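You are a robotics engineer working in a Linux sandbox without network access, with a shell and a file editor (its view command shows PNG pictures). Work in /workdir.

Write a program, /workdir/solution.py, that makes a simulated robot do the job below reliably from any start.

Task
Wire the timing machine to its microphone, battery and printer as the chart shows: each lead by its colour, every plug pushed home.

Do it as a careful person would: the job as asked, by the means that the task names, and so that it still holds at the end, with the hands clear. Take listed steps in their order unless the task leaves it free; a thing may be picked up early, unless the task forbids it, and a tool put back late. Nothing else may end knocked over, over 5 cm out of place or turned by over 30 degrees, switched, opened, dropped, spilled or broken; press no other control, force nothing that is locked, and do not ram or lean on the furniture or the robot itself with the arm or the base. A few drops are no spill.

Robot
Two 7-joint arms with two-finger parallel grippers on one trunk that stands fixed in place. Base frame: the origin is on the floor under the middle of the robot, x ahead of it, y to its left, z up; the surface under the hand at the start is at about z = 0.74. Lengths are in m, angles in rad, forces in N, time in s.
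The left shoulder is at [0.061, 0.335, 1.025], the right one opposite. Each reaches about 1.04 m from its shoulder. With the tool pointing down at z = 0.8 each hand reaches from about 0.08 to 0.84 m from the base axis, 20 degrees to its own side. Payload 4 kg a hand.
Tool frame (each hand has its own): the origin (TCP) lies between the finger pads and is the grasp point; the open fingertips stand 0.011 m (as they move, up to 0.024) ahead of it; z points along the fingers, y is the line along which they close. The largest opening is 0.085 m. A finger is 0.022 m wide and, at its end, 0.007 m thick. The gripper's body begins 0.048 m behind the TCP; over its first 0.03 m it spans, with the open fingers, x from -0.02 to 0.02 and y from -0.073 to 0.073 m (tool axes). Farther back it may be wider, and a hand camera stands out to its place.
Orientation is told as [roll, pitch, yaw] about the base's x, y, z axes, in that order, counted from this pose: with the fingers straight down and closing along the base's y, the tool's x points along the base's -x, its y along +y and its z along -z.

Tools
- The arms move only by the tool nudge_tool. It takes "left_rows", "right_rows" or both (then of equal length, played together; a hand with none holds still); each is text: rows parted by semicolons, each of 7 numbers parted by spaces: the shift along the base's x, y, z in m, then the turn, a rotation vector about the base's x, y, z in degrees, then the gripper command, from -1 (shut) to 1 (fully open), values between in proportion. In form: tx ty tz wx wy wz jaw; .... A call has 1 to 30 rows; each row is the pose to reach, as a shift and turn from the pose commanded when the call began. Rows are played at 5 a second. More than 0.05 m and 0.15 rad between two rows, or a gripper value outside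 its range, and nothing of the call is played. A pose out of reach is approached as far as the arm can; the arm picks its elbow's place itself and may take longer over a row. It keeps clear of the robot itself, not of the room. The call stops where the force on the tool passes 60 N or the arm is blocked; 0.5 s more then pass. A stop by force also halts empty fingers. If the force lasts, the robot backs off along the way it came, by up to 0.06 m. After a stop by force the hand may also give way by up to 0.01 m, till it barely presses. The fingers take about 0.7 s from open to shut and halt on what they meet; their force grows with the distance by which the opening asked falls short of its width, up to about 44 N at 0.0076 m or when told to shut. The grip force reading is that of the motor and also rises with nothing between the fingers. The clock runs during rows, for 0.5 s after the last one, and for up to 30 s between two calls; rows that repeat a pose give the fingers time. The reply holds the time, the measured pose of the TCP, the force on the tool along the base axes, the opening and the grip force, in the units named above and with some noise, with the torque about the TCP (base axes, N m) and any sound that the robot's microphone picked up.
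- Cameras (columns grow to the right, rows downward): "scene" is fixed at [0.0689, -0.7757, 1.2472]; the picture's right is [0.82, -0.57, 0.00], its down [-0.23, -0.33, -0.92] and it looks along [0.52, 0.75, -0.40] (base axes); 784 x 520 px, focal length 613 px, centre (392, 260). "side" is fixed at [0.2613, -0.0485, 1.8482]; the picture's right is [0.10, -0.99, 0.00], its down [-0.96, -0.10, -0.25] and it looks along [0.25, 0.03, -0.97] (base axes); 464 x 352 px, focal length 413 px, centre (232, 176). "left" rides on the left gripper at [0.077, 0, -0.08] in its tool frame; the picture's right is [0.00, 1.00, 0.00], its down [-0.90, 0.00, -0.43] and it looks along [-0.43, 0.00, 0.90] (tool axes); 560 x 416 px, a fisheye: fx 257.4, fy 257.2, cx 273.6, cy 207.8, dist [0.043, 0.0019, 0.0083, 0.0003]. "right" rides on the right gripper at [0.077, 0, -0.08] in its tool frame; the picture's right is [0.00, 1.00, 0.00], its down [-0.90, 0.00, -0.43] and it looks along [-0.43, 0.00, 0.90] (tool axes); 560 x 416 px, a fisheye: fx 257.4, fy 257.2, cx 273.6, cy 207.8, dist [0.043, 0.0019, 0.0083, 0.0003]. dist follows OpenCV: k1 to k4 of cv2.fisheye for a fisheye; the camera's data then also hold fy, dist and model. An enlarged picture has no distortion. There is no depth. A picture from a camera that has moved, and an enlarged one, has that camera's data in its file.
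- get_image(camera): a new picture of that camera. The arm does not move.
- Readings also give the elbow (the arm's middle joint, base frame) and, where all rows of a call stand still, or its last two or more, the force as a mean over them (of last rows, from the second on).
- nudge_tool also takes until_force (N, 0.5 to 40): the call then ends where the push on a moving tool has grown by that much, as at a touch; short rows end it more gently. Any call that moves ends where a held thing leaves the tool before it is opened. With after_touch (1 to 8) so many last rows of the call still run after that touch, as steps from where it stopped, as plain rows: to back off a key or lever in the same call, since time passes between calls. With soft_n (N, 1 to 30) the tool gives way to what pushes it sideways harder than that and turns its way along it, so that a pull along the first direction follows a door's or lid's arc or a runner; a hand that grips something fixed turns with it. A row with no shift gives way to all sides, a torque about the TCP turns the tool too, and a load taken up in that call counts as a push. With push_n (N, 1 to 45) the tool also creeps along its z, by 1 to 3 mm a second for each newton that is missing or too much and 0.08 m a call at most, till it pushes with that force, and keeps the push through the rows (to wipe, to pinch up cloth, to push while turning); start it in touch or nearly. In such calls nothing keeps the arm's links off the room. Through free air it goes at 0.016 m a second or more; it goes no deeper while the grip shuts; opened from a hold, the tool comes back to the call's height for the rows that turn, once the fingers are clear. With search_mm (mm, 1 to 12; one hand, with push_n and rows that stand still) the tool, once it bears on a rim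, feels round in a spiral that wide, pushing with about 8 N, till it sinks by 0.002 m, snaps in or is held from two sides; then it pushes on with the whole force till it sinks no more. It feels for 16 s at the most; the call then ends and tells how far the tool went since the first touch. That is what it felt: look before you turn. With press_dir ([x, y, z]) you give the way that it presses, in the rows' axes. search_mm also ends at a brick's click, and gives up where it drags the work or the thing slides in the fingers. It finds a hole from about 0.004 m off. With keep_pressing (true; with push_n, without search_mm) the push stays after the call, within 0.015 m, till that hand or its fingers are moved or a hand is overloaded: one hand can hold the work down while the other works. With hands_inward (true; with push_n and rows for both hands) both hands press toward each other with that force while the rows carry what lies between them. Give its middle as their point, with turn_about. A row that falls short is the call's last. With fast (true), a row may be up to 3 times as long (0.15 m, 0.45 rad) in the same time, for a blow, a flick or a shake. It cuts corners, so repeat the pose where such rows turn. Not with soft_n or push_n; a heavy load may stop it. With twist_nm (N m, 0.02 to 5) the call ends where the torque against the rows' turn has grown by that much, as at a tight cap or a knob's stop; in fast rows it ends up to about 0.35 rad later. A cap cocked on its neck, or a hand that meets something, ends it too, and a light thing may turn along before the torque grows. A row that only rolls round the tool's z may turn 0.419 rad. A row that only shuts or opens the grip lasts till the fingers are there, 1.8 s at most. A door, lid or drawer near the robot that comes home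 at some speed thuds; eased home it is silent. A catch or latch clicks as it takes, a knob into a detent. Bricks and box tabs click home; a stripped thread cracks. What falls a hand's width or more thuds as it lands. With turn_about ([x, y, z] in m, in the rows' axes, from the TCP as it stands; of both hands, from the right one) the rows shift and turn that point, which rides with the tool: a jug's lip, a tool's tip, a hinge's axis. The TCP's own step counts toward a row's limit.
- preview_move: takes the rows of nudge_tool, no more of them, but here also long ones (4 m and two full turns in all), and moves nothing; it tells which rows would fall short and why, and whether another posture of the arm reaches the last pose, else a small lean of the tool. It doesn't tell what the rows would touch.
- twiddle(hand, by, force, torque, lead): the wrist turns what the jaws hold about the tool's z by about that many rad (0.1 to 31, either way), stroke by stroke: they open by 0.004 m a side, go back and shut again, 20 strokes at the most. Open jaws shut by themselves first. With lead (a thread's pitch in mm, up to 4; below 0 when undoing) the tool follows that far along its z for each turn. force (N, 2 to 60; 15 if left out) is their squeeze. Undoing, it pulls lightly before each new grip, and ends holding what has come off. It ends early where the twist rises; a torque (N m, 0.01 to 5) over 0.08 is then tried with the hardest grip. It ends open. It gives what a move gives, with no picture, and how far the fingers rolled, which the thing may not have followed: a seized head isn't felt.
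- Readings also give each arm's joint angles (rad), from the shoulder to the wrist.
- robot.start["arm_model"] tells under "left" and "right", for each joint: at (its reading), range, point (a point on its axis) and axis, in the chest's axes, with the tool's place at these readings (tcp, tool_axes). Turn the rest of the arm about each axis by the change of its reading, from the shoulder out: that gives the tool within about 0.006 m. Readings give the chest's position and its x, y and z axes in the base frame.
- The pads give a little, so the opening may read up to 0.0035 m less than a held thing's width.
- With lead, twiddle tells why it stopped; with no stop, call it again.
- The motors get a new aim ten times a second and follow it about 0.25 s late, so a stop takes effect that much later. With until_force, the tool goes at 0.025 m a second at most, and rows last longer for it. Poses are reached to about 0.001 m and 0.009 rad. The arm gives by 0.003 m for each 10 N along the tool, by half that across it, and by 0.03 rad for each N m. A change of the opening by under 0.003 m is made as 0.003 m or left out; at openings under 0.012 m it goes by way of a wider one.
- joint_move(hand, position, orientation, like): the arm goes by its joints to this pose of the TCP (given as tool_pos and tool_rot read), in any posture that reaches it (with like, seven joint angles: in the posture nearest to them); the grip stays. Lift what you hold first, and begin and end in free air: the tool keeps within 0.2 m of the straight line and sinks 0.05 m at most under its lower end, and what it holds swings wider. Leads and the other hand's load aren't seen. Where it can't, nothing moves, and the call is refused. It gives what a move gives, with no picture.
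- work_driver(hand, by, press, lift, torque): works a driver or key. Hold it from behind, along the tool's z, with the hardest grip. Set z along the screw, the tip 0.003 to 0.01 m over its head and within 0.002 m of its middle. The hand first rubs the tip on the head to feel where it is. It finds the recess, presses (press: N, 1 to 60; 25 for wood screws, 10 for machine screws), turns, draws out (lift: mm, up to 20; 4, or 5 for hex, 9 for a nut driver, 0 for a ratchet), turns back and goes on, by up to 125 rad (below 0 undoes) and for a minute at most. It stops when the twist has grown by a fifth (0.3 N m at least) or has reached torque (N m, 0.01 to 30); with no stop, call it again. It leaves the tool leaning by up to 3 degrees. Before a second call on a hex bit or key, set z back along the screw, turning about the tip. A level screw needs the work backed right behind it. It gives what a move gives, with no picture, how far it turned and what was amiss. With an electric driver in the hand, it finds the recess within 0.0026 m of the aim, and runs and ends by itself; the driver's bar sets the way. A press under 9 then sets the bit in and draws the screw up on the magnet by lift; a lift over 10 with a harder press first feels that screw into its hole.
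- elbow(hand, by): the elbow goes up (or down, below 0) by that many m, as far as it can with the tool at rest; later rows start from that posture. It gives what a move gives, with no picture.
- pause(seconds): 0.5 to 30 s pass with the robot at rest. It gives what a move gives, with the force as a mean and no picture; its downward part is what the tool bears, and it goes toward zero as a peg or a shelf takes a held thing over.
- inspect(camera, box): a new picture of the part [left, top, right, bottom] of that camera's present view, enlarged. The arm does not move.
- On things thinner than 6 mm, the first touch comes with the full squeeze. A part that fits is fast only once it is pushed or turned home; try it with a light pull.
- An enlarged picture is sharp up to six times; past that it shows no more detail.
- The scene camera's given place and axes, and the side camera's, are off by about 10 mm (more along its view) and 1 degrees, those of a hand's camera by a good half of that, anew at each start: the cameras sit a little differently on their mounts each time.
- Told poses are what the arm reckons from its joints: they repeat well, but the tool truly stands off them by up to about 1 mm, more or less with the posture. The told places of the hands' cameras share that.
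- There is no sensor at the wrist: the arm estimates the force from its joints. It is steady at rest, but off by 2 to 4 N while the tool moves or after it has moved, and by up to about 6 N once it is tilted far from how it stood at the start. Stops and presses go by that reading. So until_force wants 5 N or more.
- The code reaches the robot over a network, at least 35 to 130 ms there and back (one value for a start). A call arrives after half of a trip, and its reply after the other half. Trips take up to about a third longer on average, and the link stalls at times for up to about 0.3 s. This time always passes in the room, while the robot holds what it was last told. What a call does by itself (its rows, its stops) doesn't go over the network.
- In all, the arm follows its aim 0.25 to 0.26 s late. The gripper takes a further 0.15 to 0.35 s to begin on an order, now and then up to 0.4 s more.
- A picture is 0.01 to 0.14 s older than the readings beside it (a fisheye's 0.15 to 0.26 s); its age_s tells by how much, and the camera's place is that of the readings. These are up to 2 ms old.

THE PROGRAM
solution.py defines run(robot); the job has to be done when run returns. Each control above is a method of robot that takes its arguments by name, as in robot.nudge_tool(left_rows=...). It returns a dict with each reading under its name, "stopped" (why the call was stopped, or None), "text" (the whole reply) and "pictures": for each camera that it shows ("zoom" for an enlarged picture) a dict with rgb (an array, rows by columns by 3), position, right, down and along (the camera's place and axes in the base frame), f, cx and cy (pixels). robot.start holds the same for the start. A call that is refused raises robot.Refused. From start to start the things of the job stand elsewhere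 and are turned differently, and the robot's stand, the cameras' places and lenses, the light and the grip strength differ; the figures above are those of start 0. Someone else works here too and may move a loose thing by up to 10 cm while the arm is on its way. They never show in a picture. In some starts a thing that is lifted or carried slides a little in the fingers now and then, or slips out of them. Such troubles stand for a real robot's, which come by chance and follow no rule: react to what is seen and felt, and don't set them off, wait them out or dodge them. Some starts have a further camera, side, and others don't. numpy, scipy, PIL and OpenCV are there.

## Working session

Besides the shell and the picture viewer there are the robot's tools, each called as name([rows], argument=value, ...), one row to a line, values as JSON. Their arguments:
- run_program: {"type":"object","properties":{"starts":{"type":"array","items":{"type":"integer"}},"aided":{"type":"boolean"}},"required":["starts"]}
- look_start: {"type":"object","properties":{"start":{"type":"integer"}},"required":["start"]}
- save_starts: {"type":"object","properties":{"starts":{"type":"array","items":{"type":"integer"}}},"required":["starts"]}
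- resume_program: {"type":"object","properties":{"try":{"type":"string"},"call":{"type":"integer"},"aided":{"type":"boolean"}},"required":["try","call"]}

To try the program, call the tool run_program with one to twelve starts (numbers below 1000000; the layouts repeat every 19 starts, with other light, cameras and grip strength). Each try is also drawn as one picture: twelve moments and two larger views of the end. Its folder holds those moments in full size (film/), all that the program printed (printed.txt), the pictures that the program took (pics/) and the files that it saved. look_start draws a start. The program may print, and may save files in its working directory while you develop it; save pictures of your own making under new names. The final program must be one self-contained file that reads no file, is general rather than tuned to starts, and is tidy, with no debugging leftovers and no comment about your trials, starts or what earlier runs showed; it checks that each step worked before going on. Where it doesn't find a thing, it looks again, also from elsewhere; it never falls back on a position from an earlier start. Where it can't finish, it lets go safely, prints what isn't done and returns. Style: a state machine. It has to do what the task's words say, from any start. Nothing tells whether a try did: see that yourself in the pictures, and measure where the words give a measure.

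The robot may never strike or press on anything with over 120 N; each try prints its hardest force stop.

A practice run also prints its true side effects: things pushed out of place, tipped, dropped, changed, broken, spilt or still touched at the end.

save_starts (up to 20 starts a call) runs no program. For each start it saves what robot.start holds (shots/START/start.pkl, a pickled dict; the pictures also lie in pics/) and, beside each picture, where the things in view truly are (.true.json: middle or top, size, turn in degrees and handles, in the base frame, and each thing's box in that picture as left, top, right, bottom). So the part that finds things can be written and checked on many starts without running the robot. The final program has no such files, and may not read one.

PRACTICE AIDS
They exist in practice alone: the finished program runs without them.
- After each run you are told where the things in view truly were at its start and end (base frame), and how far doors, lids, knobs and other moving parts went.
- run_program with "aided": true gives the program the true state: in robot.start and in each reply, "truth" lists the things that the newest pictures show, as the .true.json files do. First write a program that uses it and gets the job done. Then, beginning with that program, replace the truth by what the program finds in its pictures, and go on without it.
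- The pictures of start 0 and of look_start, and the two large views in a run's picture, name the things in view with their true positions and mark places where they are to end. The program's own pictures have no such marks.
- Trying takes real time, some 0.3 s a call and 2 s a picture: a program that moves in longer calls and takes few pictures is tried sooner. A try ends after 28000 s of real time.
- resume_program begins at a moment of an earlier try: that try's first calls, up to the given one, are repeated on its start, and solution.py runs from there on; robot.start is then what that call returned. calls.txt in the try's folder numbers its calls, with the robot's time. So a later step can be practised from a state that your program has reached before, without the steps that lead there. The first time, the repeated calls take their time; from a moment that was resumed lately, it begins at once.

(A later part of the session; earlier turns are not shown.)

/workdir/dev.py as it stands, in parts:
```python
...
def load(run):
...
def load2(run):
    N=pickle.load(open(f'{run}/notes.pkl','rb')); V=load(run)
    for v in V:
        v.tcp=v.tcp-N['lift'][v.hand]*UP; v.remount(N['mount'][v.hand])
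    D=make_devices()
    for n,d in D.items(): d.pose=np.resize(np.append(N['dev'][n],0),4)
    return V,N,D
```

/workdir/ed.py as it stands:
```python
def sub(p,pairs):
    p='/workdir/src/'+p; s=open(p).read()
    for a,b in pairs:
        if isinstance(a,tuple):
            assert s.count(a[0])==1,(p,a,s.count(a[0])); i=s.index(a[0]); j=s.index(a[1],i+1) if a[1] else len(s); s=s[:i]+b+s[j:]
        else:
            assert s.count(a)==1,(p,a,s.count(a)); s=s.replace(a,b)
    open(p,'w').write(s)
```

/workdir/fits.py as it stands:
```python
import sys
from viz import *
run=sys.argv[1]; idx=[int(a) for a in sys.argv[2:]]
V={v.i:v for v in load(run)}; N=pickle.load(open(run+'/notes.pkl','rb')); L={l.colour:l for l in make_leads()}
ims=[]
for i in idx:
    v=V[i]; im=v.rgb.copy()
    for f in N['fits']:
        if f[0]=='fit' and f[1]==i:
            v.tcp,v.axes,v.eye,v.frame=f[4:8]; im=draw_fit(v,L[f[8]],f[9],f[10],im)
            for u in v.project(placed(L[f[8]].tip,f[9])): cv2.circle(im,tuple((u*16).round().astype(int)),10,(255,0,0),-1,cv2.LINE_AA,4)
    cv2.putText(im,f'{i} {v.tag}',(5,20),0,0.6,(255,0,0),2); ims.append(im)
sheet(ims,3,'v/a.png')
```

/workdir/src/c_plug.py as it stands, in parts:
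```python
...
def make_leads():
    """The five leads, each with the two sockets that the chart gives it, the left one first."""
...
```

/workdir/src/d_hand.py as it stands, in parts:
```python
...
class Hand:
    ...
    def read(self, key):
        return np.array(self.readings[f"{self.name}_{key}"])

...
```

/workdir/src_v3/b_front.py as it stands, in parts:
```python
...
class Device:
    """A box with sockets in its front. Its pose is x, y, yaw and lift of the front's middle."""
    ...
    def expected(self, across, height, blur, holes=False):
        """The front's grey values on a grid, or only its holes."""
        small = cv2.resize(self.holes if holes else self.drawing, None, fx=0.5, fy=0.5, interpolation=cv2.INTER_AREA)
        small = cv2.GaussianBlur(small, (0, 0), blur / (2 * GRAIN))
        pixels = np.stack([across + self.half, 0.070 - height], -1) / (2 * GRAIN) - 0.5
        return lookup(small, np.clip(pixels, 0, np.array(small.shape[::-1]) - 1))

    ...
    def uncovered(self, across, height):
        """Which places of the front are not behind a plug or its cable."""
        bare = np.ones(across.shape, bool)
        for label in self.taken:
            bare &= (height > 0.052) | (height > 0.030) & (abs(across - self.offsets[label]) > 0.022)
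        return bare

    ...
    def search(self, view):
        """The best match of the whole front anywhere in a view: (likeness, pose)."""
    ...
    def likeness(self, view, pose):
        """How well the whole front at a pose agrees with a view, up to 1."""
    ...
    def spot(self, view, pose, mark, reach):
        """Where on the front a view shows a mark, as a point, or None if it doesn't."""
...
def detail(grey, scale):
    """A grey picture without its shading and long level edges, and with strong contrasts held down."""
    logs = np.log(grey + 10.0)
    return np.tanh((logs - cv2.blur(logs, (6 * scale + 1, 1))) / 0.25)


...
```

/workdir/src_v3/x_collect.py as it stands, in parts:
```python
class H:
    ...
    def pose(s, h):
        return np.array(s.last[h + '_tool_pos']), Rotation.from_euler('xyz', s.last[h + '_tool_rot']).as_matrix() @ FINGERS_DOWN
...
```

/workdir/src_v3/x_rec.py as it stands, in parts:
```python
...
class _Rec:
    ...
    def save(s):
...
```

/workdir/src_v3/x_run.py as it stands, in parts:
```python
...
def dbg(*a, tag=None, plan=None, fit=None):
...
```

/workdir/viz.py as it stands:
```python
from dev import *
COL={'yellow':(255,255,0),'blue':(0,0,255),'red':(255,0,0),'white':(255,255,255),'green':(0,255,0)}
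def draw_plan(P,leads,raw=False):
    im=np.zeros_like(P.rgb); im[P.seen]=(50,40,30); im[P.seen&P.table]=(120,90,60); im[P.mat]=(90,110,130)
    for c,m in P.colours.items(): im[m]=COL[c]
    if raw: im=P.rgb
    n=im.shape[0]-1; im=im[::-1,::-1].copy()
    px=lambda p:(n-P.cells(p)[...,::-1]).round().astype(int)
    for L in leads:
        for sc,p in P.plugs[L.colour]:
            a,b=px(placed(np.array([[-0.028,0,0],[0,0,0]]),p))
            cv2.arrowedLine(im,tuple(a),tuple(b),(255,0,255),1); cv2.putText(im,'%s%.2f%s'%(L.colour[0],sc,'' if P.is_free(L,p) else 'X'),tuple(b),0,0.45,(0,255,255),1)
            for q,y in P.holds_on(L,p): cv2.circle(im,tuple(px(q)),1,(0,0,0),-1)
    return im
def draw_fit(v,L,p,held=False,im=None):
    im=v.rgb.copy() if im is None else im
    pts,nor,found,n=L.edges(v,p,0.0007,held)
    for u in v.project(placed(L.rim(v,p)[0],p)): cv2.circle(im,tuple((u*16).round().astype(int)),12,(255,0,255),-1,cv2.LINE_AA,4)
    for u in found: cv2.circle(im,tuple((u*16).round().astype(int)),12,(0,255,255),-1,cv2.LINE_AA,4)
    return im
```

View /workdir/v/a.png

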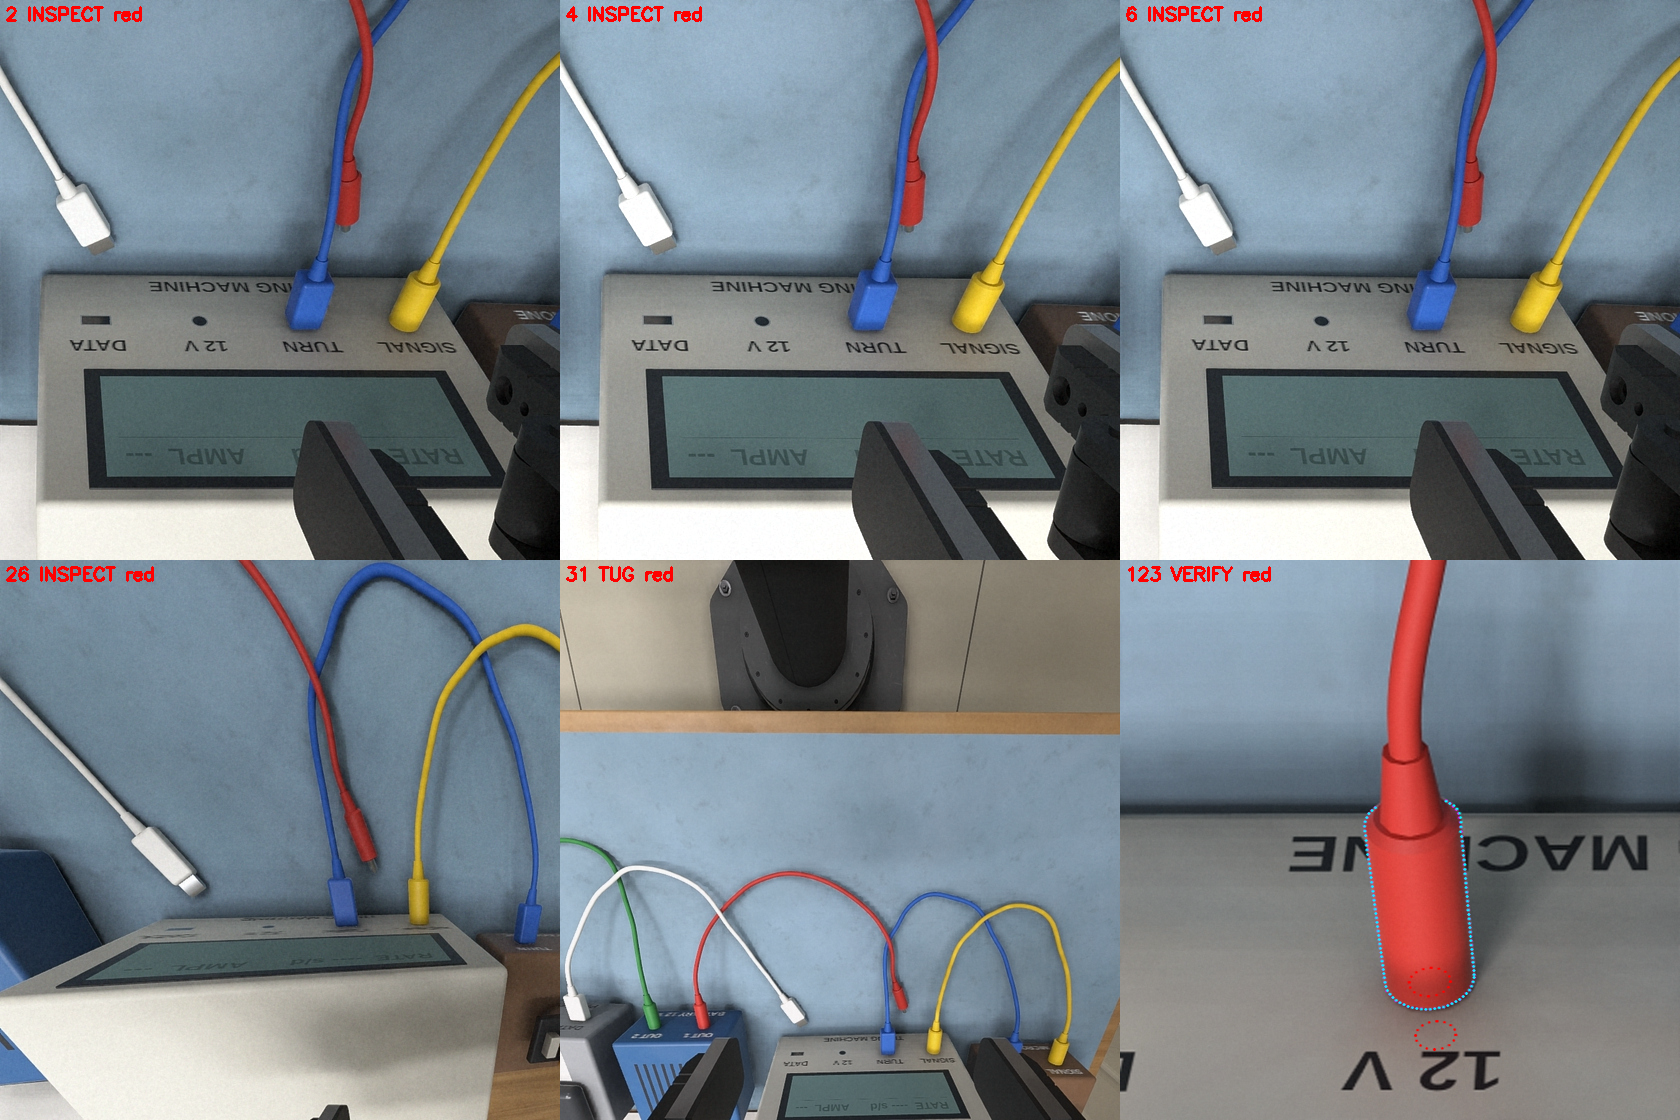

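```bash
cd /workdir && sed -n 118,240p src/b_front.py; cat dev.py
```

```text
    def search(self, view):
        """The best match of the whole front anywhere in a view: (likeness, pose)."""
        step, slack = 0.0015, 5
        grey = cv2.GaussianBlur(cv2.cvtColor(view.rgb, cv2.COLOR_RGB2GRAY).astype(np.float32), (0, 0), 0.7)
        across = np.arange(-self.half, self.half, step)
        heights = np.arange(0.066, 0.006, -step)
        grid = np.meshgrid(across, heights)
        pattern = detail(self.expected(*grid, 0.0013), 5) * self.uncovered(*grid)
        u, z = np.meshgrid(np.arange(-0.42, 0.42, step), 0.066 - step * np.arange(-slack, len(heights) + slack))
        spread = np.dstack(np.meshgrid(np.arange(u.shape[1] - 4) / 4, np.arange(u.shape[0] - 2) / 2))
        matches = []
        for yaw in np.arange(-0.8, 0.8, 0.016 / self.width):
            for distance in np.arange(0.08, 0.66, 0.012):
                pose = (*(view.eye + distance * heading(yaw))[:2], yaw, 0.0)
                pixels = view.project(self.point(u[::2, ::4], z[::2, ::4], pose)).astype(np.float32)
                strip = detail(lookup(grey, lookup(pixels, spread)), 5)
                _, score, _, (column, row) = cv2.minMaxLoc(cv2.matchTemplate(strip, pattern, cv2.TM_CCOEFF_NORMED))
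                ray = self.point(u[0, column] + self.half, SOCKET_HEIGHT + (slack - row) * step, pose) - view.eye
                middle = view.eye + ray * (TABLE + SOCKET_HEIGHT - view.eye[2]) / ray[2]
                matches.append((score, np.array([*middle[:2], yaw, 0.0])))
        best, tried = (0.0, None), []
        for score, pose in sorted(matches, key=lambda match: -match[0])[:100]:
            if len(tried) == 5 or any(np.hypot(*(pose - other)[:2]) < 0.02 for other in tried):
                continue
            tried.append(pose)
            found = self.follow(view, pose, leeway=0.004)
            if found is not None and self.likeness(view, found[0]) > best[0]:
                best = (self.likeness(view, found[0]), found[0])
        return best

    def likeness(self, view, pose):
        """How well the whole front at a pose agrees with a view, up to 1."""
        step = 0.0005
        u, z = np.meshgrid(np.arange(-self.half, self.half, step), np.arange(0.066, 0.006, -step))
        face = view.sample(self.point(u, z, pose))
        if not self.has_colour(np.median(face.reshape(-1, 3), 0)):
            return 0.0
        grey = cv2.GaussianBlur(cv2.cvtColor(face, cv2.COLOR_RGB2GRAY).astype(np.float32), (0, 0), 0.0012 / step)
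        bare = self.uncovered(u, z)
        seen, expected = (detail(image, 15)[bare][None] for image in (grey, self.expected(u, z, 0.0013)))
        return float(cv2.matchTemplate(seen, expected, cv2.TM_CCOEFF_NORMED)[0, 0])

    def spot(self, view, pose, mark, reach):
        """Where on the front a view shows a mark, as a point, or None if it doesn't."""
        label, across, height, half_width, half_height = mark
        step = 0.00025
        extra, wide, high = round(reach / step), round(half_width / step), round(half_height / step)
        u, z = np.meshgrid(across + step * np.arange(-wide - extra, wide + extra + 1),
                           height - step * np.arange(-high - extra, high + extra + 1))
        inner = np.s_[extra:-extra, extra:-extra]
        blur = 0.0002 if label else 0.0008
        spread = np.hypot(blur, 0.8 * view.footprint(self.point(across, height, pose)))
        pattern = self.expected(u[inner], z[inner], spread)
        seen = cv2.cvtColor(view.sample(self.point(u, z, pose)), cv2.COLOR_RGB2GRAY).astype(np.float32)
        seen = cv2.GaussianBlur(seen, (0, 0), blur / step)
        scores = cv2.matchTemplate(seen, pattern, cv2.TM_CCOEFF_NORMED)
        if label:
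            # Light may fall into a hole, so its brightness is left free.
            inside = self.expected(u[inner], z[inner], spread, holes=True)
            inside -= np.float32(np.polyfit(pattern.ravel(), inside.ravel(), 1)[0]) * pattern
            scores = np.where(scores > 0, np.hypot(scores, cv2.matchTemplate(seen, inside, cv2.TM_CCOEFF_NORMED)), 0)
        _, score, _, (column, row) = cv2.minMaxLoc(scores)
        self.score = score  #DBG
        if score < 0.72 or not 0 < min(row, column) <= max(row, column) < 2 * extra:
            return None
        du = column - extra + vertex(*scores[row, column - 1:column + 2])
        dz = row - extra + vertex(*scores[row - 1:row + 2, column])
        return self.point(across + du * step, height - dz * step, pose)

    def sight(self, view, pose, reach):
        """The marks that a view shows near a pose: rows of across, height, column, row, is a socket."""
        spots = [(mark, self.spot(view, pose, mark, reach)) for mark in self.marks if mark[0] not in self.taken]
        return np.array([(*mark[1:3], *view.project(point), mark[0] is not None)
                         for mark, point in spots if point is not None]).reshape(-1, 5)

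    def socket_in(self, view, label):
        """A socket's middle as a view through the fingers shows it, or None."""
        _, across, height, half_width, half_height = next(mark for mark in self.marks if mark[0] == label)
        point = self.spot(view, self.pose, (label, across, height, half_width - 0.0016, half_height - 0.0016), 0.004)
        if point is None:
            return None
        ray = point - view.eye
        return view.eye + ray * ((self.socket(label) - view.eye) @ ray) / (ray @ ray)

    def misfit(self, view, seen, pose):
        """How far the marks seen lie from where a pose puts them, in units of their accuracy."""
        points = self.point(seen[:, 0], seen[:, 1], pose)
        metres = np.linalg.norm(points - view.eye, axis=1) / view.picture["f"]
        accuracy = np.where(seen[:, 4:] > 0, [0.00012, 0.00012], [0.0006, 0.0003])
        return ((view.project(points) - seen[:, 2:4]) * metres[:, None] / accuracy).ravel()

    def follow(self, view, pose, reaches=(0.008, 0.003), leeway=0.0002):
        """Refine a pose on a view. Returns the pose and the marks seen, or None if too few show."""
        for reach in reaches:
            seen = self.sight(view, pose, reach)
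            if len(seen) < 2 or np.ptp(seen[:, 0]) < 0.02:
                return None
            pose = least_squares(lambda p: np.append(self.misfit(view, seen, p), p[3] / leeway), pose,
                                 loss="soft_l1", x_scale=[0.001, 0.001, 0.02, 0.001]).x
        return pose, seen


def detail(grey, scale):
    """A grey picture without its shading and long level edges, and with strong contrasts held down."""
    logs = np.log(grey + 10.0)
    return np.tanh((logs - cv2.blur(logs, (6 * scale + 1, 1))) / 0.25)


def vertex(before, at, after):
    """Where the parabola through three equally spaced values peaks, from the middle one."""
    return 0.5 * (before - after) / min(before - 2 * at + after, -1e-9)


def make_devices():
    devices = [
        Device("microphone", ("MICROPHONE", 0.0672, 0.0071), ("SIGNAL", "TURN"), 0.052, 62, 135),
        Device("timing machine", ("TIMING MACHINE", 0.0930, 0.0082), ("SIGNAL", "TURN", "12 V", "DATA"),
               0.050, 135, 30),
        Device("battery", ("BATTERY 12 V", 0.0772, 0.0082), ("OUT 1", "OUT 2"), 0.052, 61, 150),
        Device("printer", ("PRINTER", 0.0492, 0.0082), ("DATA", "12 V"), 0.052, 82, 30)]
    return {device.name: device for device in devices}
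import pickle,glob,sys,json,time
import numpy as np,cv2
from sheet import sheet
np.set_printoptions(precision=4,suppress=True,linewidth=160)
for _f in sorted(glob.glob('/workdir/src/[a-f]_*.py')): exec(compile(open(_f).read(),_f,'exec'))
def load(run):
    "yield (tag, hand, kind, View, last reply, index)"
    log=pickle.load(open(f'{run}/log.pkl','rb')); out=[]
    for i,(n,kw,r,tag) in enumerate(log):
        if 'left_tool_pos' in r: last=r
        if n in('get_image','inspect') and kw['camera'] in('left','right'):
            h=kw['camera']; p=dict(list(r['pictures'].values())[0]); p['rgb']=cv2.imdecode(p['rgb'],1)
            v=View(p,np.array(last[h+'_tool_pos']),Rotation.from_euler('xyz',last[h+'_tool_rot']).as_matrix()@FINGERS_DOWN,np.zeros(6))
            v.tag,v.hand,v.kind,v.last,v.i,v.truth=tag,h,n,last,i,r.get('truth'); out.append(v)
    return out
def load2(run):
    N=pickle.load(open(f'{run}/notes.pkl','rb')); V=load(run)
    for v in V:
        v.tcp=v.tcp-N['lift'][v.hand]*UP; v.remount(N['mount'][v.hand])
    D=make_devices()
    for n,d in D.items(): d.pose=np.resize(np.append(N['dev'][n],0),4)
    return V,N,D
```

```bash
cd /workdir && cat > t40.py <<'E'
from viz import *
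V,N,D=load2('runs/018_start12'); V={v.i:v for v in V}
d=D['timing machine']; true=d.pose.copy()
for taken in ({'SIGNAL','TURN','DATA'},{'SIGNAL','TURN'},set()):
  d.taken=taken
  for i in (2,10,16,20):
    v=V[i]; sc=[]
    for m in d.marks:
        p=d.spot(v,true,m,0.004); sc.append((m[0],round(d.score,2)))
    t=time.time(); print(len(taken),i,'lik %.2f'%d.likeness(v,true),sc,d.search(v),'%.1fs'%(time.time()-t))
E
python3 t40.py; python3 fits.py runs/018_start12 10 16 20
```

```text
3 2 lik 0.93 [('SIGNAL', 0.11), (None, 0.96), ('TURN', 0.68), (None, 0.94), ('12 V', 0.99), (None, 0.89), ('DATA', 0.98), (None, 0.96), (None, 0.61)] (0.960383951663971, array([0.5968, 0.0992, 0.035 , 0.0006])) 1.8s
3 10 lik 0.89 [('SIGNAL', 0.12), (None, 0.94), ('TURN', 0.61), (None, 0.91), ('12 V', 0.99), (None, 0.88), ('DATA', 0.98), (None, 0.96), (None, 0.55)] (0.9509690403938293, array([0.5961, 0.1002, 0.0286, 0.0002])) 1.9s
3 16 lik 0.13 [('SIGNAL', 0.26), (None, 0.38), ('TURN', 0.32), (None, 0.43), ('12 V', 0.2), (None, 0.38), ('DATA', 0.43), (None, 0.42), (None, 0.14)] (0.0, None) 1.7s
3 20 lik 0.91 [('SIGNAL', 0.06), (None, 0.95), ('TURN', 0.56), (None, 0.93), ('12 V', 0.99), (None, 0.88), ('DATA', 0.99), (None, 0.96), (None, 0.57)] (0.0, None) 1.6s
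2 2 lik 0.94 [('SIGNAL', 0.11), (None, 0.96), ('TURN', 0.68), (None, 0.94), ('12 V', 0.99), (None, 0.89), ('DATA', 0.98), (None, 0.96), (None, 0.61)] (0.9676994681358337, array([0.5973, 0.0994, 0.035 , 0.0001])) 1.7s
2 10 lik 0.89 [('SIGNAL', 0.12), (None, 0.94), ('TURN', 0.61), (None, 0.91), ('12 V', 0.99), (None, 0.88), ('DATA', 0.98), (None, 0.96), (None, 0.55)] (0.9622182250022888, array([0.5961, 0.1002, 0.0293, 0.0002])) 1.9s
2 16 lik 0.14 [('SIGNAL', 0.26), (None, 0.38), ('TURN', 0.32), (None, 0.43), ('12 V', 0.2), (None, 0.38), ('DATA', 0.43), (None, 0.42), (None, 0.14)] (0.0, None) 1.9s
2 20 lik 0.92 [('SIGNAL', 0.06), (None, 0.95), ('TURN', 0.56), (None, 0.93), ('12 V', 0.99), (None, 0.88), ('DATA', 0.99), (None, 0.96), (None, 0.57)] (0.0, None) 1.8s
0 2 lik 0.50 [('SIGNAL', 0.11), (None, 0.96), ('TURN', 0.68), (None, 0.94), ('12 V', 0.99), (None, 0.89), ('DATA', 0.98), (None, 0.96), (None, 0.61)] (0.5114636421203613, array([0.5973, 0.0994, 0.035 , 0.0001])) 2.1s
0 10 lik 0.44 [('SIGNAL', 0.12), (None, 0.94), ('TURN', 0.61), (None, 0.91), ('12 V', 0.99), (None, 0.88), ('DATA', 0.98), (None, 0.96), (None, 0.55)] (0.45900726318359375, array([0.5961, 0.1002, 0.0293, 0.0002])) 1.9s
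0 16 lik 0.07 [('SIGNAL', 0.26), (None, 0.38), ('TURN', 0.32), (None, 0.43), ('12 V', 0.2), (None, 0.38), ('DATA', 0.43), (None, 0.42), (None, 0.14)] (0.0, None) 1.9s
0 20 lik 0.42 [('SIGNAL', 0.06), (None, 0.95), ('TURN', 0.56), (None, 0.93), ('12 V', 0.99), (None, 0.88), ('DATA', 0.99), (None, 0.96), (None, 0.57)] (0.42772889137268066, array([ 0.5968,  0.0997,  0.0295, -0.0001])) 1.9s
```

View /workdir/v/a.png

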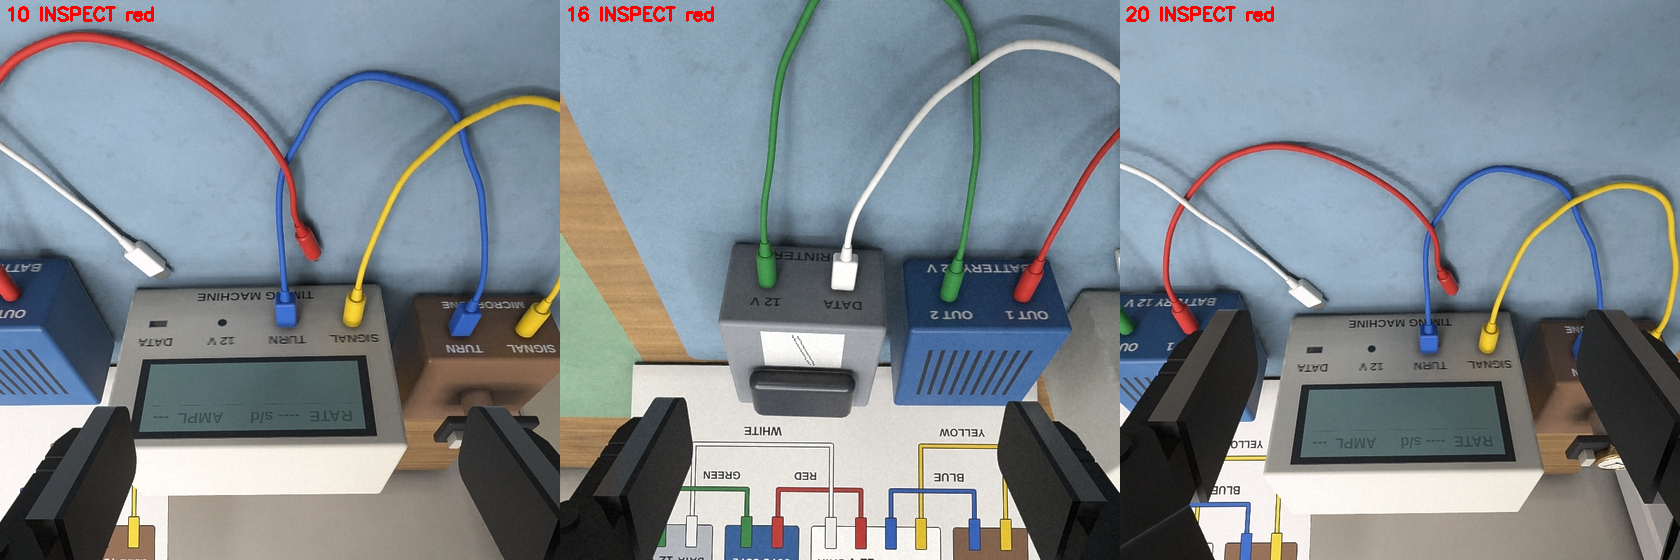

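```bash
cd /workdir && python3 - <<'E'
import pickle
log=pickle.load(open('runs/018_start12/log.pkl','rb'))
for i in range(0,10):
    n,kw,r,t=log[i]; print(i,n,str(kw)[-130:],r.get('right_tool_pos'),r.get('right_tool_rot'),r.get('right_contact_force'),r.get('left_tool_pos'),r.get('stopped'))
E
```

```text
0 start {} [0.4403, -0.4798, 1.0698] [0.003, 0.0, -0.002] [-0.9, 1.7, -1.2] [0.4823, 0.0999, 0.9306] None
1 nudge_tool 40 1.00000;0.05195 0.57787 -0.13971 0.28615 -20.00065 2.78440 1.00000;0.05195 0.57787 -0.13971 0.28615 -20.00065 2.78440 1.00000'} [0.4882, 0.0055, 0.9509] [0.032, -0.305, 0.049] [-3.7, -36.3, 9.7] [0.4839, 0.1508, 0.9224] None
2 inspect {'camera': 'right', 'box': [245, 167, 437, 214]} None None None None None
3 nudge_tool  1.00000;0.02593 0.07065 -0.02081 -1.59473 -0.90199 19.36098 1.00000;0.02593 0.07065 -0.02081 -1.59473 -0.90199 19.36098 1.00000'} [0.4884, 0.0047, 0.9507] [0.03, -0.305, 0.049] [-3.4, -36.2, 10.7] [0.4842, 0.15, 0.9219] None
4 inspect {'camera': 'right', 'box': [246, 167, 437, 214]} None None None None None
5 nudge_tool .00000;0.02564 0.11700 -0.02061 -1.69933 -0.31618 -20.60091 1.00000;0.02564 0.11700 -0.02061 -1.69933 -0.31618 -20.60091 1.00000'} [0.4884, 0.0044, 0.9508] [0.03, -0.305, 0.049] [-3.4, -36.2, 10.7] [0.4842, 0.1497, 0.9219] None
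6 inspect {'camera': 'right', 'box': [246, 167, 438, 214]} None None None None None
7 nudge_tool .00000;-0.04437 -0.44403 0.10935 -1.95556 15.97652 -2.79365 1.00000;-0.04840 -0.48440 0.11929 -2.13334 17.42893 -3.04762 1.00000'} [0.4378, -0.4598, 1.0671] [-0.035, 0.0, 0.004] [-1.4, 0.3, -0.5] [0.4821, 0.0999, 0.9308] None
8 joint_move {'hand': 'right', 'position': [0.44, -0.48, 1.07], 'orientation': [0.0, 0.0, 0.0], 'like': [-0.6, 0.9, -1.45, 1.7, 1.2, 1.4, 1.9]} [0.4404, -0.48, 1.0703] [0.0, 0.0, 0.0] [-0.6, 0.6, 0.2] [0.4823, 0.1001, 0.9305] None
9 nudge_tool  1.00000;-0.06230 0.01990 0.01983 0.53323 -10.10876 -2.96496 1.00000;-0.06230 0.01990 0.01983 0.53323 -10.10876 -2.96496 1.00000'} [0.4403, -0.4799, 1.0702] [0.0, 0.0, 0.0] [-0.6, -0.2, 0.5] [0.4206, 0.1206, 0.9507] None
```

```bash
cd /workdir && ls runs/018_start12/film | head -4; python3 - <<'E'
import pickle,cv2,glob,numpy as np
from PIL import Image
f=sorted(glob.glob('runs/018_start12/film/*'))[0]; im=Image.open(f); print(f,im.size); im.convert('RGB').save('v/b.png')
E
```

```text
00_115s.png
01_154s.png
02_193s.png
03_242s.png
runs/018_start12/film/00_115s.png (640, 400)
```

View /workdir/v/b.png

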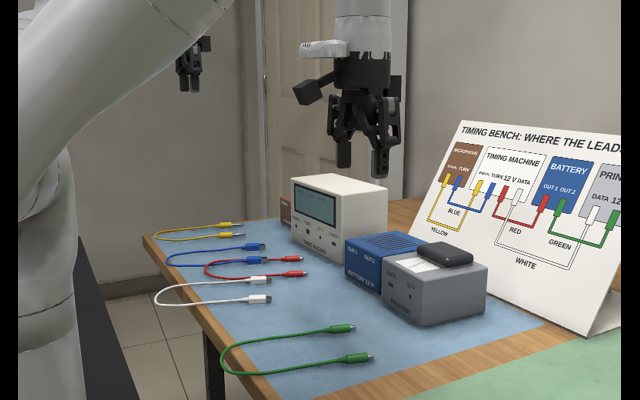

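```bash
cd /workdir && ls runs/018_start12/film; python3 - <<'E'
import pickle,cv2,glob,numpy as np
from sheet import sheet
log=pickle.load(open('runs/018_start12/log.pkl','rb')); print(log[0][2]['time_s'], log[1][2]['time_s'])
fs=sorted(glob.glob('runs/018_start12/film/*'))
ims=[cv2.imread(f)[130:330,130:520,::-1].copy() for f in fs[6:12]]
for im,f in zip(ims,fs[6:12]): cv2.putText(im,f.split('/')[-1],(5,15),0,0.5,(255,0,0),1)
cv2.imwrite('v/b.png',np.vstack([np.hstack(ims[:3]),np.hstack(ims[3:])])[...,::-1])
E
```

```text
00_115s.png
01_154s.png
02_193s.png
03_242s.png
04_302s.png
05_378s.png
06_444s.png
07_552s.png
08_684s.png
09_848s.png
10_1044s.png
11_1234s.png
1017.8 1022.9
```

View /workdir/v/b.png

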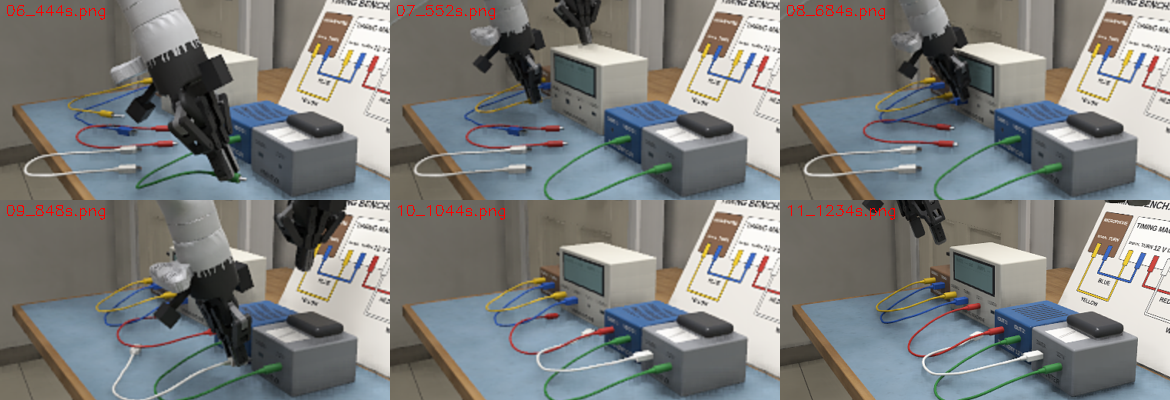

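```bash
cd /workdir && cp src/b_front.py /tmp/b_old.py && python3 - <<'E'
from ed import sub
sub('b_front.py',[
('''        pattern = detail(self.expected(*grid, 0.0013), 5) * self.uncovered(*grid)
''','''        bare, pattern = self.uncovered(*grid).astype(np.float32), detail(self.expected(*grid, 0.0013), 5)
        pattern = (pattern - np.average(pattern, weights=bare)).astype(np.float32) * bare
'''),
('''                _, score, _, (column, row) = cv2.minMaxLoc(cv2.matchTemplate(strip, pattern, cv2.TM_CCOEFF_NORMED))
''','''                energy = cv2.matchTemplate(strip ** 2, bare, cv2.TM_CCORR) + 0.002 * bare.sum()
                _, score, _, (column, row) = cv2.minMaxLoc(cv2.matchTemplate(strip, pattern, cv2.TM_CCORR) / energy ** 0.5)
'''),
('''[:100]:
            if len(tried) == 5 or any(np.hypot(*(pose - other)[:2]) < 0.02 for other in tried):
''','''[:200]:
            if len(tried) == 12 or any(np.hypot(*(pose - other)[:2]) < 0.02 and abs(pose - other)[2] < 0.1
                                       for other in tried):
'''),
])
E
cat > t41.py <<'E'
from viz import *
import re
new=Device.search
g=dict(globals()); exec(open('/tmp/b_old.py').read(),g); old=g['Device'].search
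tot={'old':0,'new':0,'n':0}
for run in sys.argv[1:]:
    V,N,D=load2(run); V={v.i:v for v in V}; L={l.colour:l for l in make_leads()}
    lines=open(run+'/dbg.txt').read().split('\n'); k=0
    for j,l in enumerate(lines):
        m=re.match(r'(\d+) == RELEASE (\w+) (\d)',l)
        if m: n,lab=L[m[2]].sockets[int(m[3])]; D[n].taken.add(lab)
        m=re.match(r'(\d+) locate ([a-z ]+) \d+ \[([^\]]*)\]',l)
        if m and (D[m[2]].taken or int(m[1])<80):
            k+=1
            if k%2: continue
            d=D[m[2]]; p=np.array(m[3].split(),float); res=[]
            for nm,f in (('old',old),('new',new)):
                t=time.time(); lk,q=f(d,V[int(m[1])]); ok=q is not None and lk>0.65 and np.hypot(*(q-p)[:2])<0.006; tot[nm]+=ok; res.append('%s %.2f %.1fs'%('ok' if ok else 'FAIL',lk,time.time()-t))
            tot['n']+=1
            if 'FAIL' in str(res): print(run[-11:],m[1],m[2],len(d.taken),res)
print(tot,res)
E
python3 t41.py runs/016_start12 runs/016_start9 & python3 t41.py runs/016_start3 runs/014_start17; wait; python3 t40.py | cut -c1-14,130-
```

```text
/016_start3 36 printer 0 ['FAIL 0.00 1.2s', 'ok 0.97 2.0s']
/016_start3 166 printer 1 ['FAIL 0.00 1.1s', 'ok 0.96 1.8s']
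/016_start3 220 printer 1 ['FAIL 0.00 1.1s', 'ok 0.97 1.8s']
/016_start3 269 battery 1 ['FAIL 0.00 1.1s', 'ok 0.93 1.8s']
/016_start3 416 microphone 1 ['FAIL 0.00 1.1s', 'ok 0.95 1.9s']
/016_start3 426 timing machine 2 ['FAIL 0.00 1.8s', 'ok 0.97 2.9s']
/016_start3 478 timing machine 3 ['FAIL 0.00 1.8s', 'ok 0.94 2.7s']
/016_start3 544 microphone 2 ['FAIL 0.00 1.0s', 'ok 0.92 1.6s']
/016_start3 565 timing machine 3 ['FAIL 0.00 1.7s', 'ok 0.94 2.9s']
/016_start3 616 microphone 2 ['FAIL 0.00 1.0s', 'ok 0.92 1.6s']
/016_start3 626 battery 2 ['FAIL 0.00 1.0s', 'ok 0.94 1.6s']
014_start17 208 microphone 1 ['FAIL 0.00 1.1s', 'ok 0.95 1.7s']
014_start17 260 timing machine 2 ['FAIL 0.00 1.6s', 'ok 0.97 2.8s']
014_start17 312 timing machine 2 ['FAIL 0.00 1.6s', 'ok 0.97 2.9s']
014_start17 406 battery 1 ['FAIL 0.00 1.1s', 'ok 0.94 1.7s']
014_start17 458 printer 2 ['FAIL 0.00 0.9s', 'FAIL 0.00 1.6s']
014_start17 507 timing machine 4 ['FAIL 0.00 1.8s', 'ok 0.95 2.7s']
014_start17 530 microphone 1 ['FAIL 0.00 1.0s', 'ok 0.94 1.7s']
014_start17 585 battery 1 ['FAIL 0.00 1.1s', 'ok 0.94 1.8s']
014_start17 632 microphone 2 ['FAIL 0.00 1.0s', 'FAIL 0.00 1.6s']
014_start17 644 battery 2 ['FAIL 0.00 1.0s', 'ok 0.94 1.7s']
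{'old': np.int64(4), 'new': np.int64(23), 'n': 25} ['FAIL 0.00 1.0s', 'ok 0.94 1.7s']
016_start12 142 microphone 1 ['FAIL 0.00 1.2s', 'ok 0.93 1.9s']
016_start12 210 microphone 2 ['FAIL 0.00 1.1s', 'FAIL 0.00 1.7s']
016_start12 376 timing machine 1 ['FAIL 0.00 1.8s', 'ok 0.98 3.0s']
016_start12 432 battery 1 ['FAIL 0.00 1.1s', 'ok 0.94 1.8s']
016_start12 544 printer 2 ['FAIL 0.00 1.0s', 'FAIL 0.00 1.6s']
016_start12 552 timing machine 2 ['FAIL 0.00 1.6s', 'ok 0.97 2.9s']
016_start12 575 timing machine 2 ['FAIL 0.00 1.9s', 'ok 0.97 2.9s']
016_start12 625 timing machine 3 ['FAIL 0.00 1.6s', 'ok 0.95 2.7s']
016_start12 651 timing machine 3 ['FAIL 0.00 1.6s', 'ok 0.96 2.6s']
016_start12 671 timing machine 3 ['FAIL 0.00 1.6s', 'ok 0.96 2.8s']
016_start12 681 timing machine 3 ['FAIL 0.00 1.6s', 'ok 0.95 2.7s']
016_start12 795 printer 2 ['FAIL 0.00 1.1s', 'FAIL 0.00 1.6s']
/016_start9 257 microphone 1 ['FAIL 0.00 1.1s', 'ok 0.96 1.9s']
/016_start9 413 timing machine 3 ['FAIL 0.00 1.6s', 'ok 0.96 2.8s']
/016_start9 572 printer 1 ['FAIL 0.00 0.9s', 'FAIL 0.00 1.7s']
/016_start9 624 microphone 2 ['FAIL 0.00 0.9s', 'ok 0.95 1.4s']
/016_start9 636 battery 2 ['FAIL 0.00 0.9s', 'ok 0.94 1.6s']
{'old': np.int64(14), 'new': np.int64(27), 'n': 31} ['FAIL 0.00 0.9s', 'ok 0.94 1.6s']
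3 2 lik 0.93 [0.96), (None, 0.61)] (0.9603708982467651, array([0.5968, 0.0992, 0.0351, 0.0006])) 2.7s
3 10 lik 0.89  0.96), (None, 0.55)] (0.9509879946708679, array([0.5961, 0.1002, 0.0286, 0.0002])) 2.8s
3 16 lik 0.13 0.42), (None, 0.14)] (0.0, None) 2.9s
3 20 lik 0.91  0.96), (None, 0.57)] (0.9532445669174194, array([0.5964, 0.0997, 0.0286, 0.0002])) 3.0s
2 2 lik 0.94 [0.96), (None, 0.61)] (0.9676994681358337, array([0.5973, 0.0994, 0.035 , 0.0001])) 3.0s
2 10 lik 0.89  0.96), (None, 0.55)] (0.9622182250022888, array([0.5961, 0.1002, 0.0293, 0.0002])) 3.2s
2 16 lik 0.14 0.42), (None, 0.14)] (0.0, None) 3.0s
2 20 lik 0.92  0.96), (None, 0.57)] (0.9631279706954956, array([ 0.5968,  0.0997,  0.0295, -0.0001])) 3.2s
0 2 lik 0.50 [0.96), (None, 0.61)] (0.5114636421203613, array([0.5973, 0.0994, 0.035 , 0.0001])) 3.1s
0 10 lik 0.44  0.96), (None, 0.55)] (0.45900726318359375, array([0.5961, 0.1002, 0.0293, 0.0002])) 3.3s
0 16 lik 0.07 0.42), (None, 0.14)] (0.0, None) 3.2s
0 20 lik 0.42  0.96), (None, 0.57)] (0.42775607109069824, array([ 0.5968,  0.0997,  0.0295, -0.0001])) 3.3s
```

```bash
cd /workdir && cat > t42.py <<'E'
from viz import *
import re
of=Device.follow
for run,i,name,taken in [('runs/016_start12',210,'microphone',2),('runs/016_start12',544,'printer',2),('runs/016_start9',572,'printer',1),('runs/014_start17',632,'microphone',2)]:
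    V,N,D=load2(run); v={v.i:v for v in V}[i]; d=D[name]; d.taken=set(list(d.offsets)[:taken])
    p=np.array(re.search(r'\n%d locate [a-z ]+ \d+ \[([^\]]*)\]'%i,open(run+'/dbg.txt').read())[1].split(),float)
    print(run,i,name,p,d.likeness(v,p))
    def f(s,view,pose,*a,**k):
        r=of(s,view,pose,*a,**k); print('   ',((pose-p)*1000).round()[:3],r and len(r[1]),end=''); return r
    Device.follow=f; d.search(v); Device.follow=of; print()
E
python3 t42.py; python3 fits.py runs/016_start12 210 544
```

```text
runs/016_start12 210 microphone [ 0.61   0.288 -0.003 -0.   ] 0.9045997262001038
    [-26.  97. 774.] None    [ 69.  23. 774.] None    [ 57. -13. 632.] None    [-70. -14.  60.] None    [ 64.  22. 489.] None    [ 58.  20. 632.] None    [ 66.  24. 346.] None    [-51. -65. 489.] None    [ 56. -12. 489.] None    [138. -79. 774.] None    [125.  27.  60.] None    [130.  28. -83.] None
runs/016_start12 544 printer [ 0.554 -0.224 -0.051 -0.   ] 0.6891309022903442
    [ 81.  52. 822.] None    [ 30.  91. 537.] None    [ 107.   57. -320.] None    [ 83.  52. 680.] None    [ 31.  89. 680.] None    [  73.   54. -749.] None    [ 104.   57. -178.] None    [ 27.  93. 394.] None    [  30.   47. -606.] None    [106.  52. 822.] None    [ -4.  83. 822.] None    [106.  57. -35.] None
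runs/016_start9 572 printer [ 0.699 -0.294 -0.46  -0.   ] 0.6972901821136475
    [-17. -15. 231.] None    [ -57.   78. -197.] None    [ -29.   70. 1089.] None    [-28.  73. 946.] None    [-22. -12. 374.] None    [ -61.   80. -340.] None    [ -7. -14. 660.] None    [-27.  77. 803.] None    [-21. -13.  89.] None    [ 74. -96. 803.] None    [-13.  75. 660.] None    [ -25.  -66. -340.] None
runs/014_start17 632 microphone [ 0.563  0.289 -0.175 -0.   ] 0.9117131233215332
    [ 37.  60. 946.] None    [ 55. -23. 661.] None    [ 53. -23. 518.] None    [ -36.   46. -339.] None    [132.   4. -54.] None    [ 66.  10. 518.] None    [129.   5.  89.] None    [-59.  48. 518.] None    [ 125. -101.  804.] None    [ 48.  65. 661.] None    [128.   3. 232.] None    [ 144.    2. -196.] None
```

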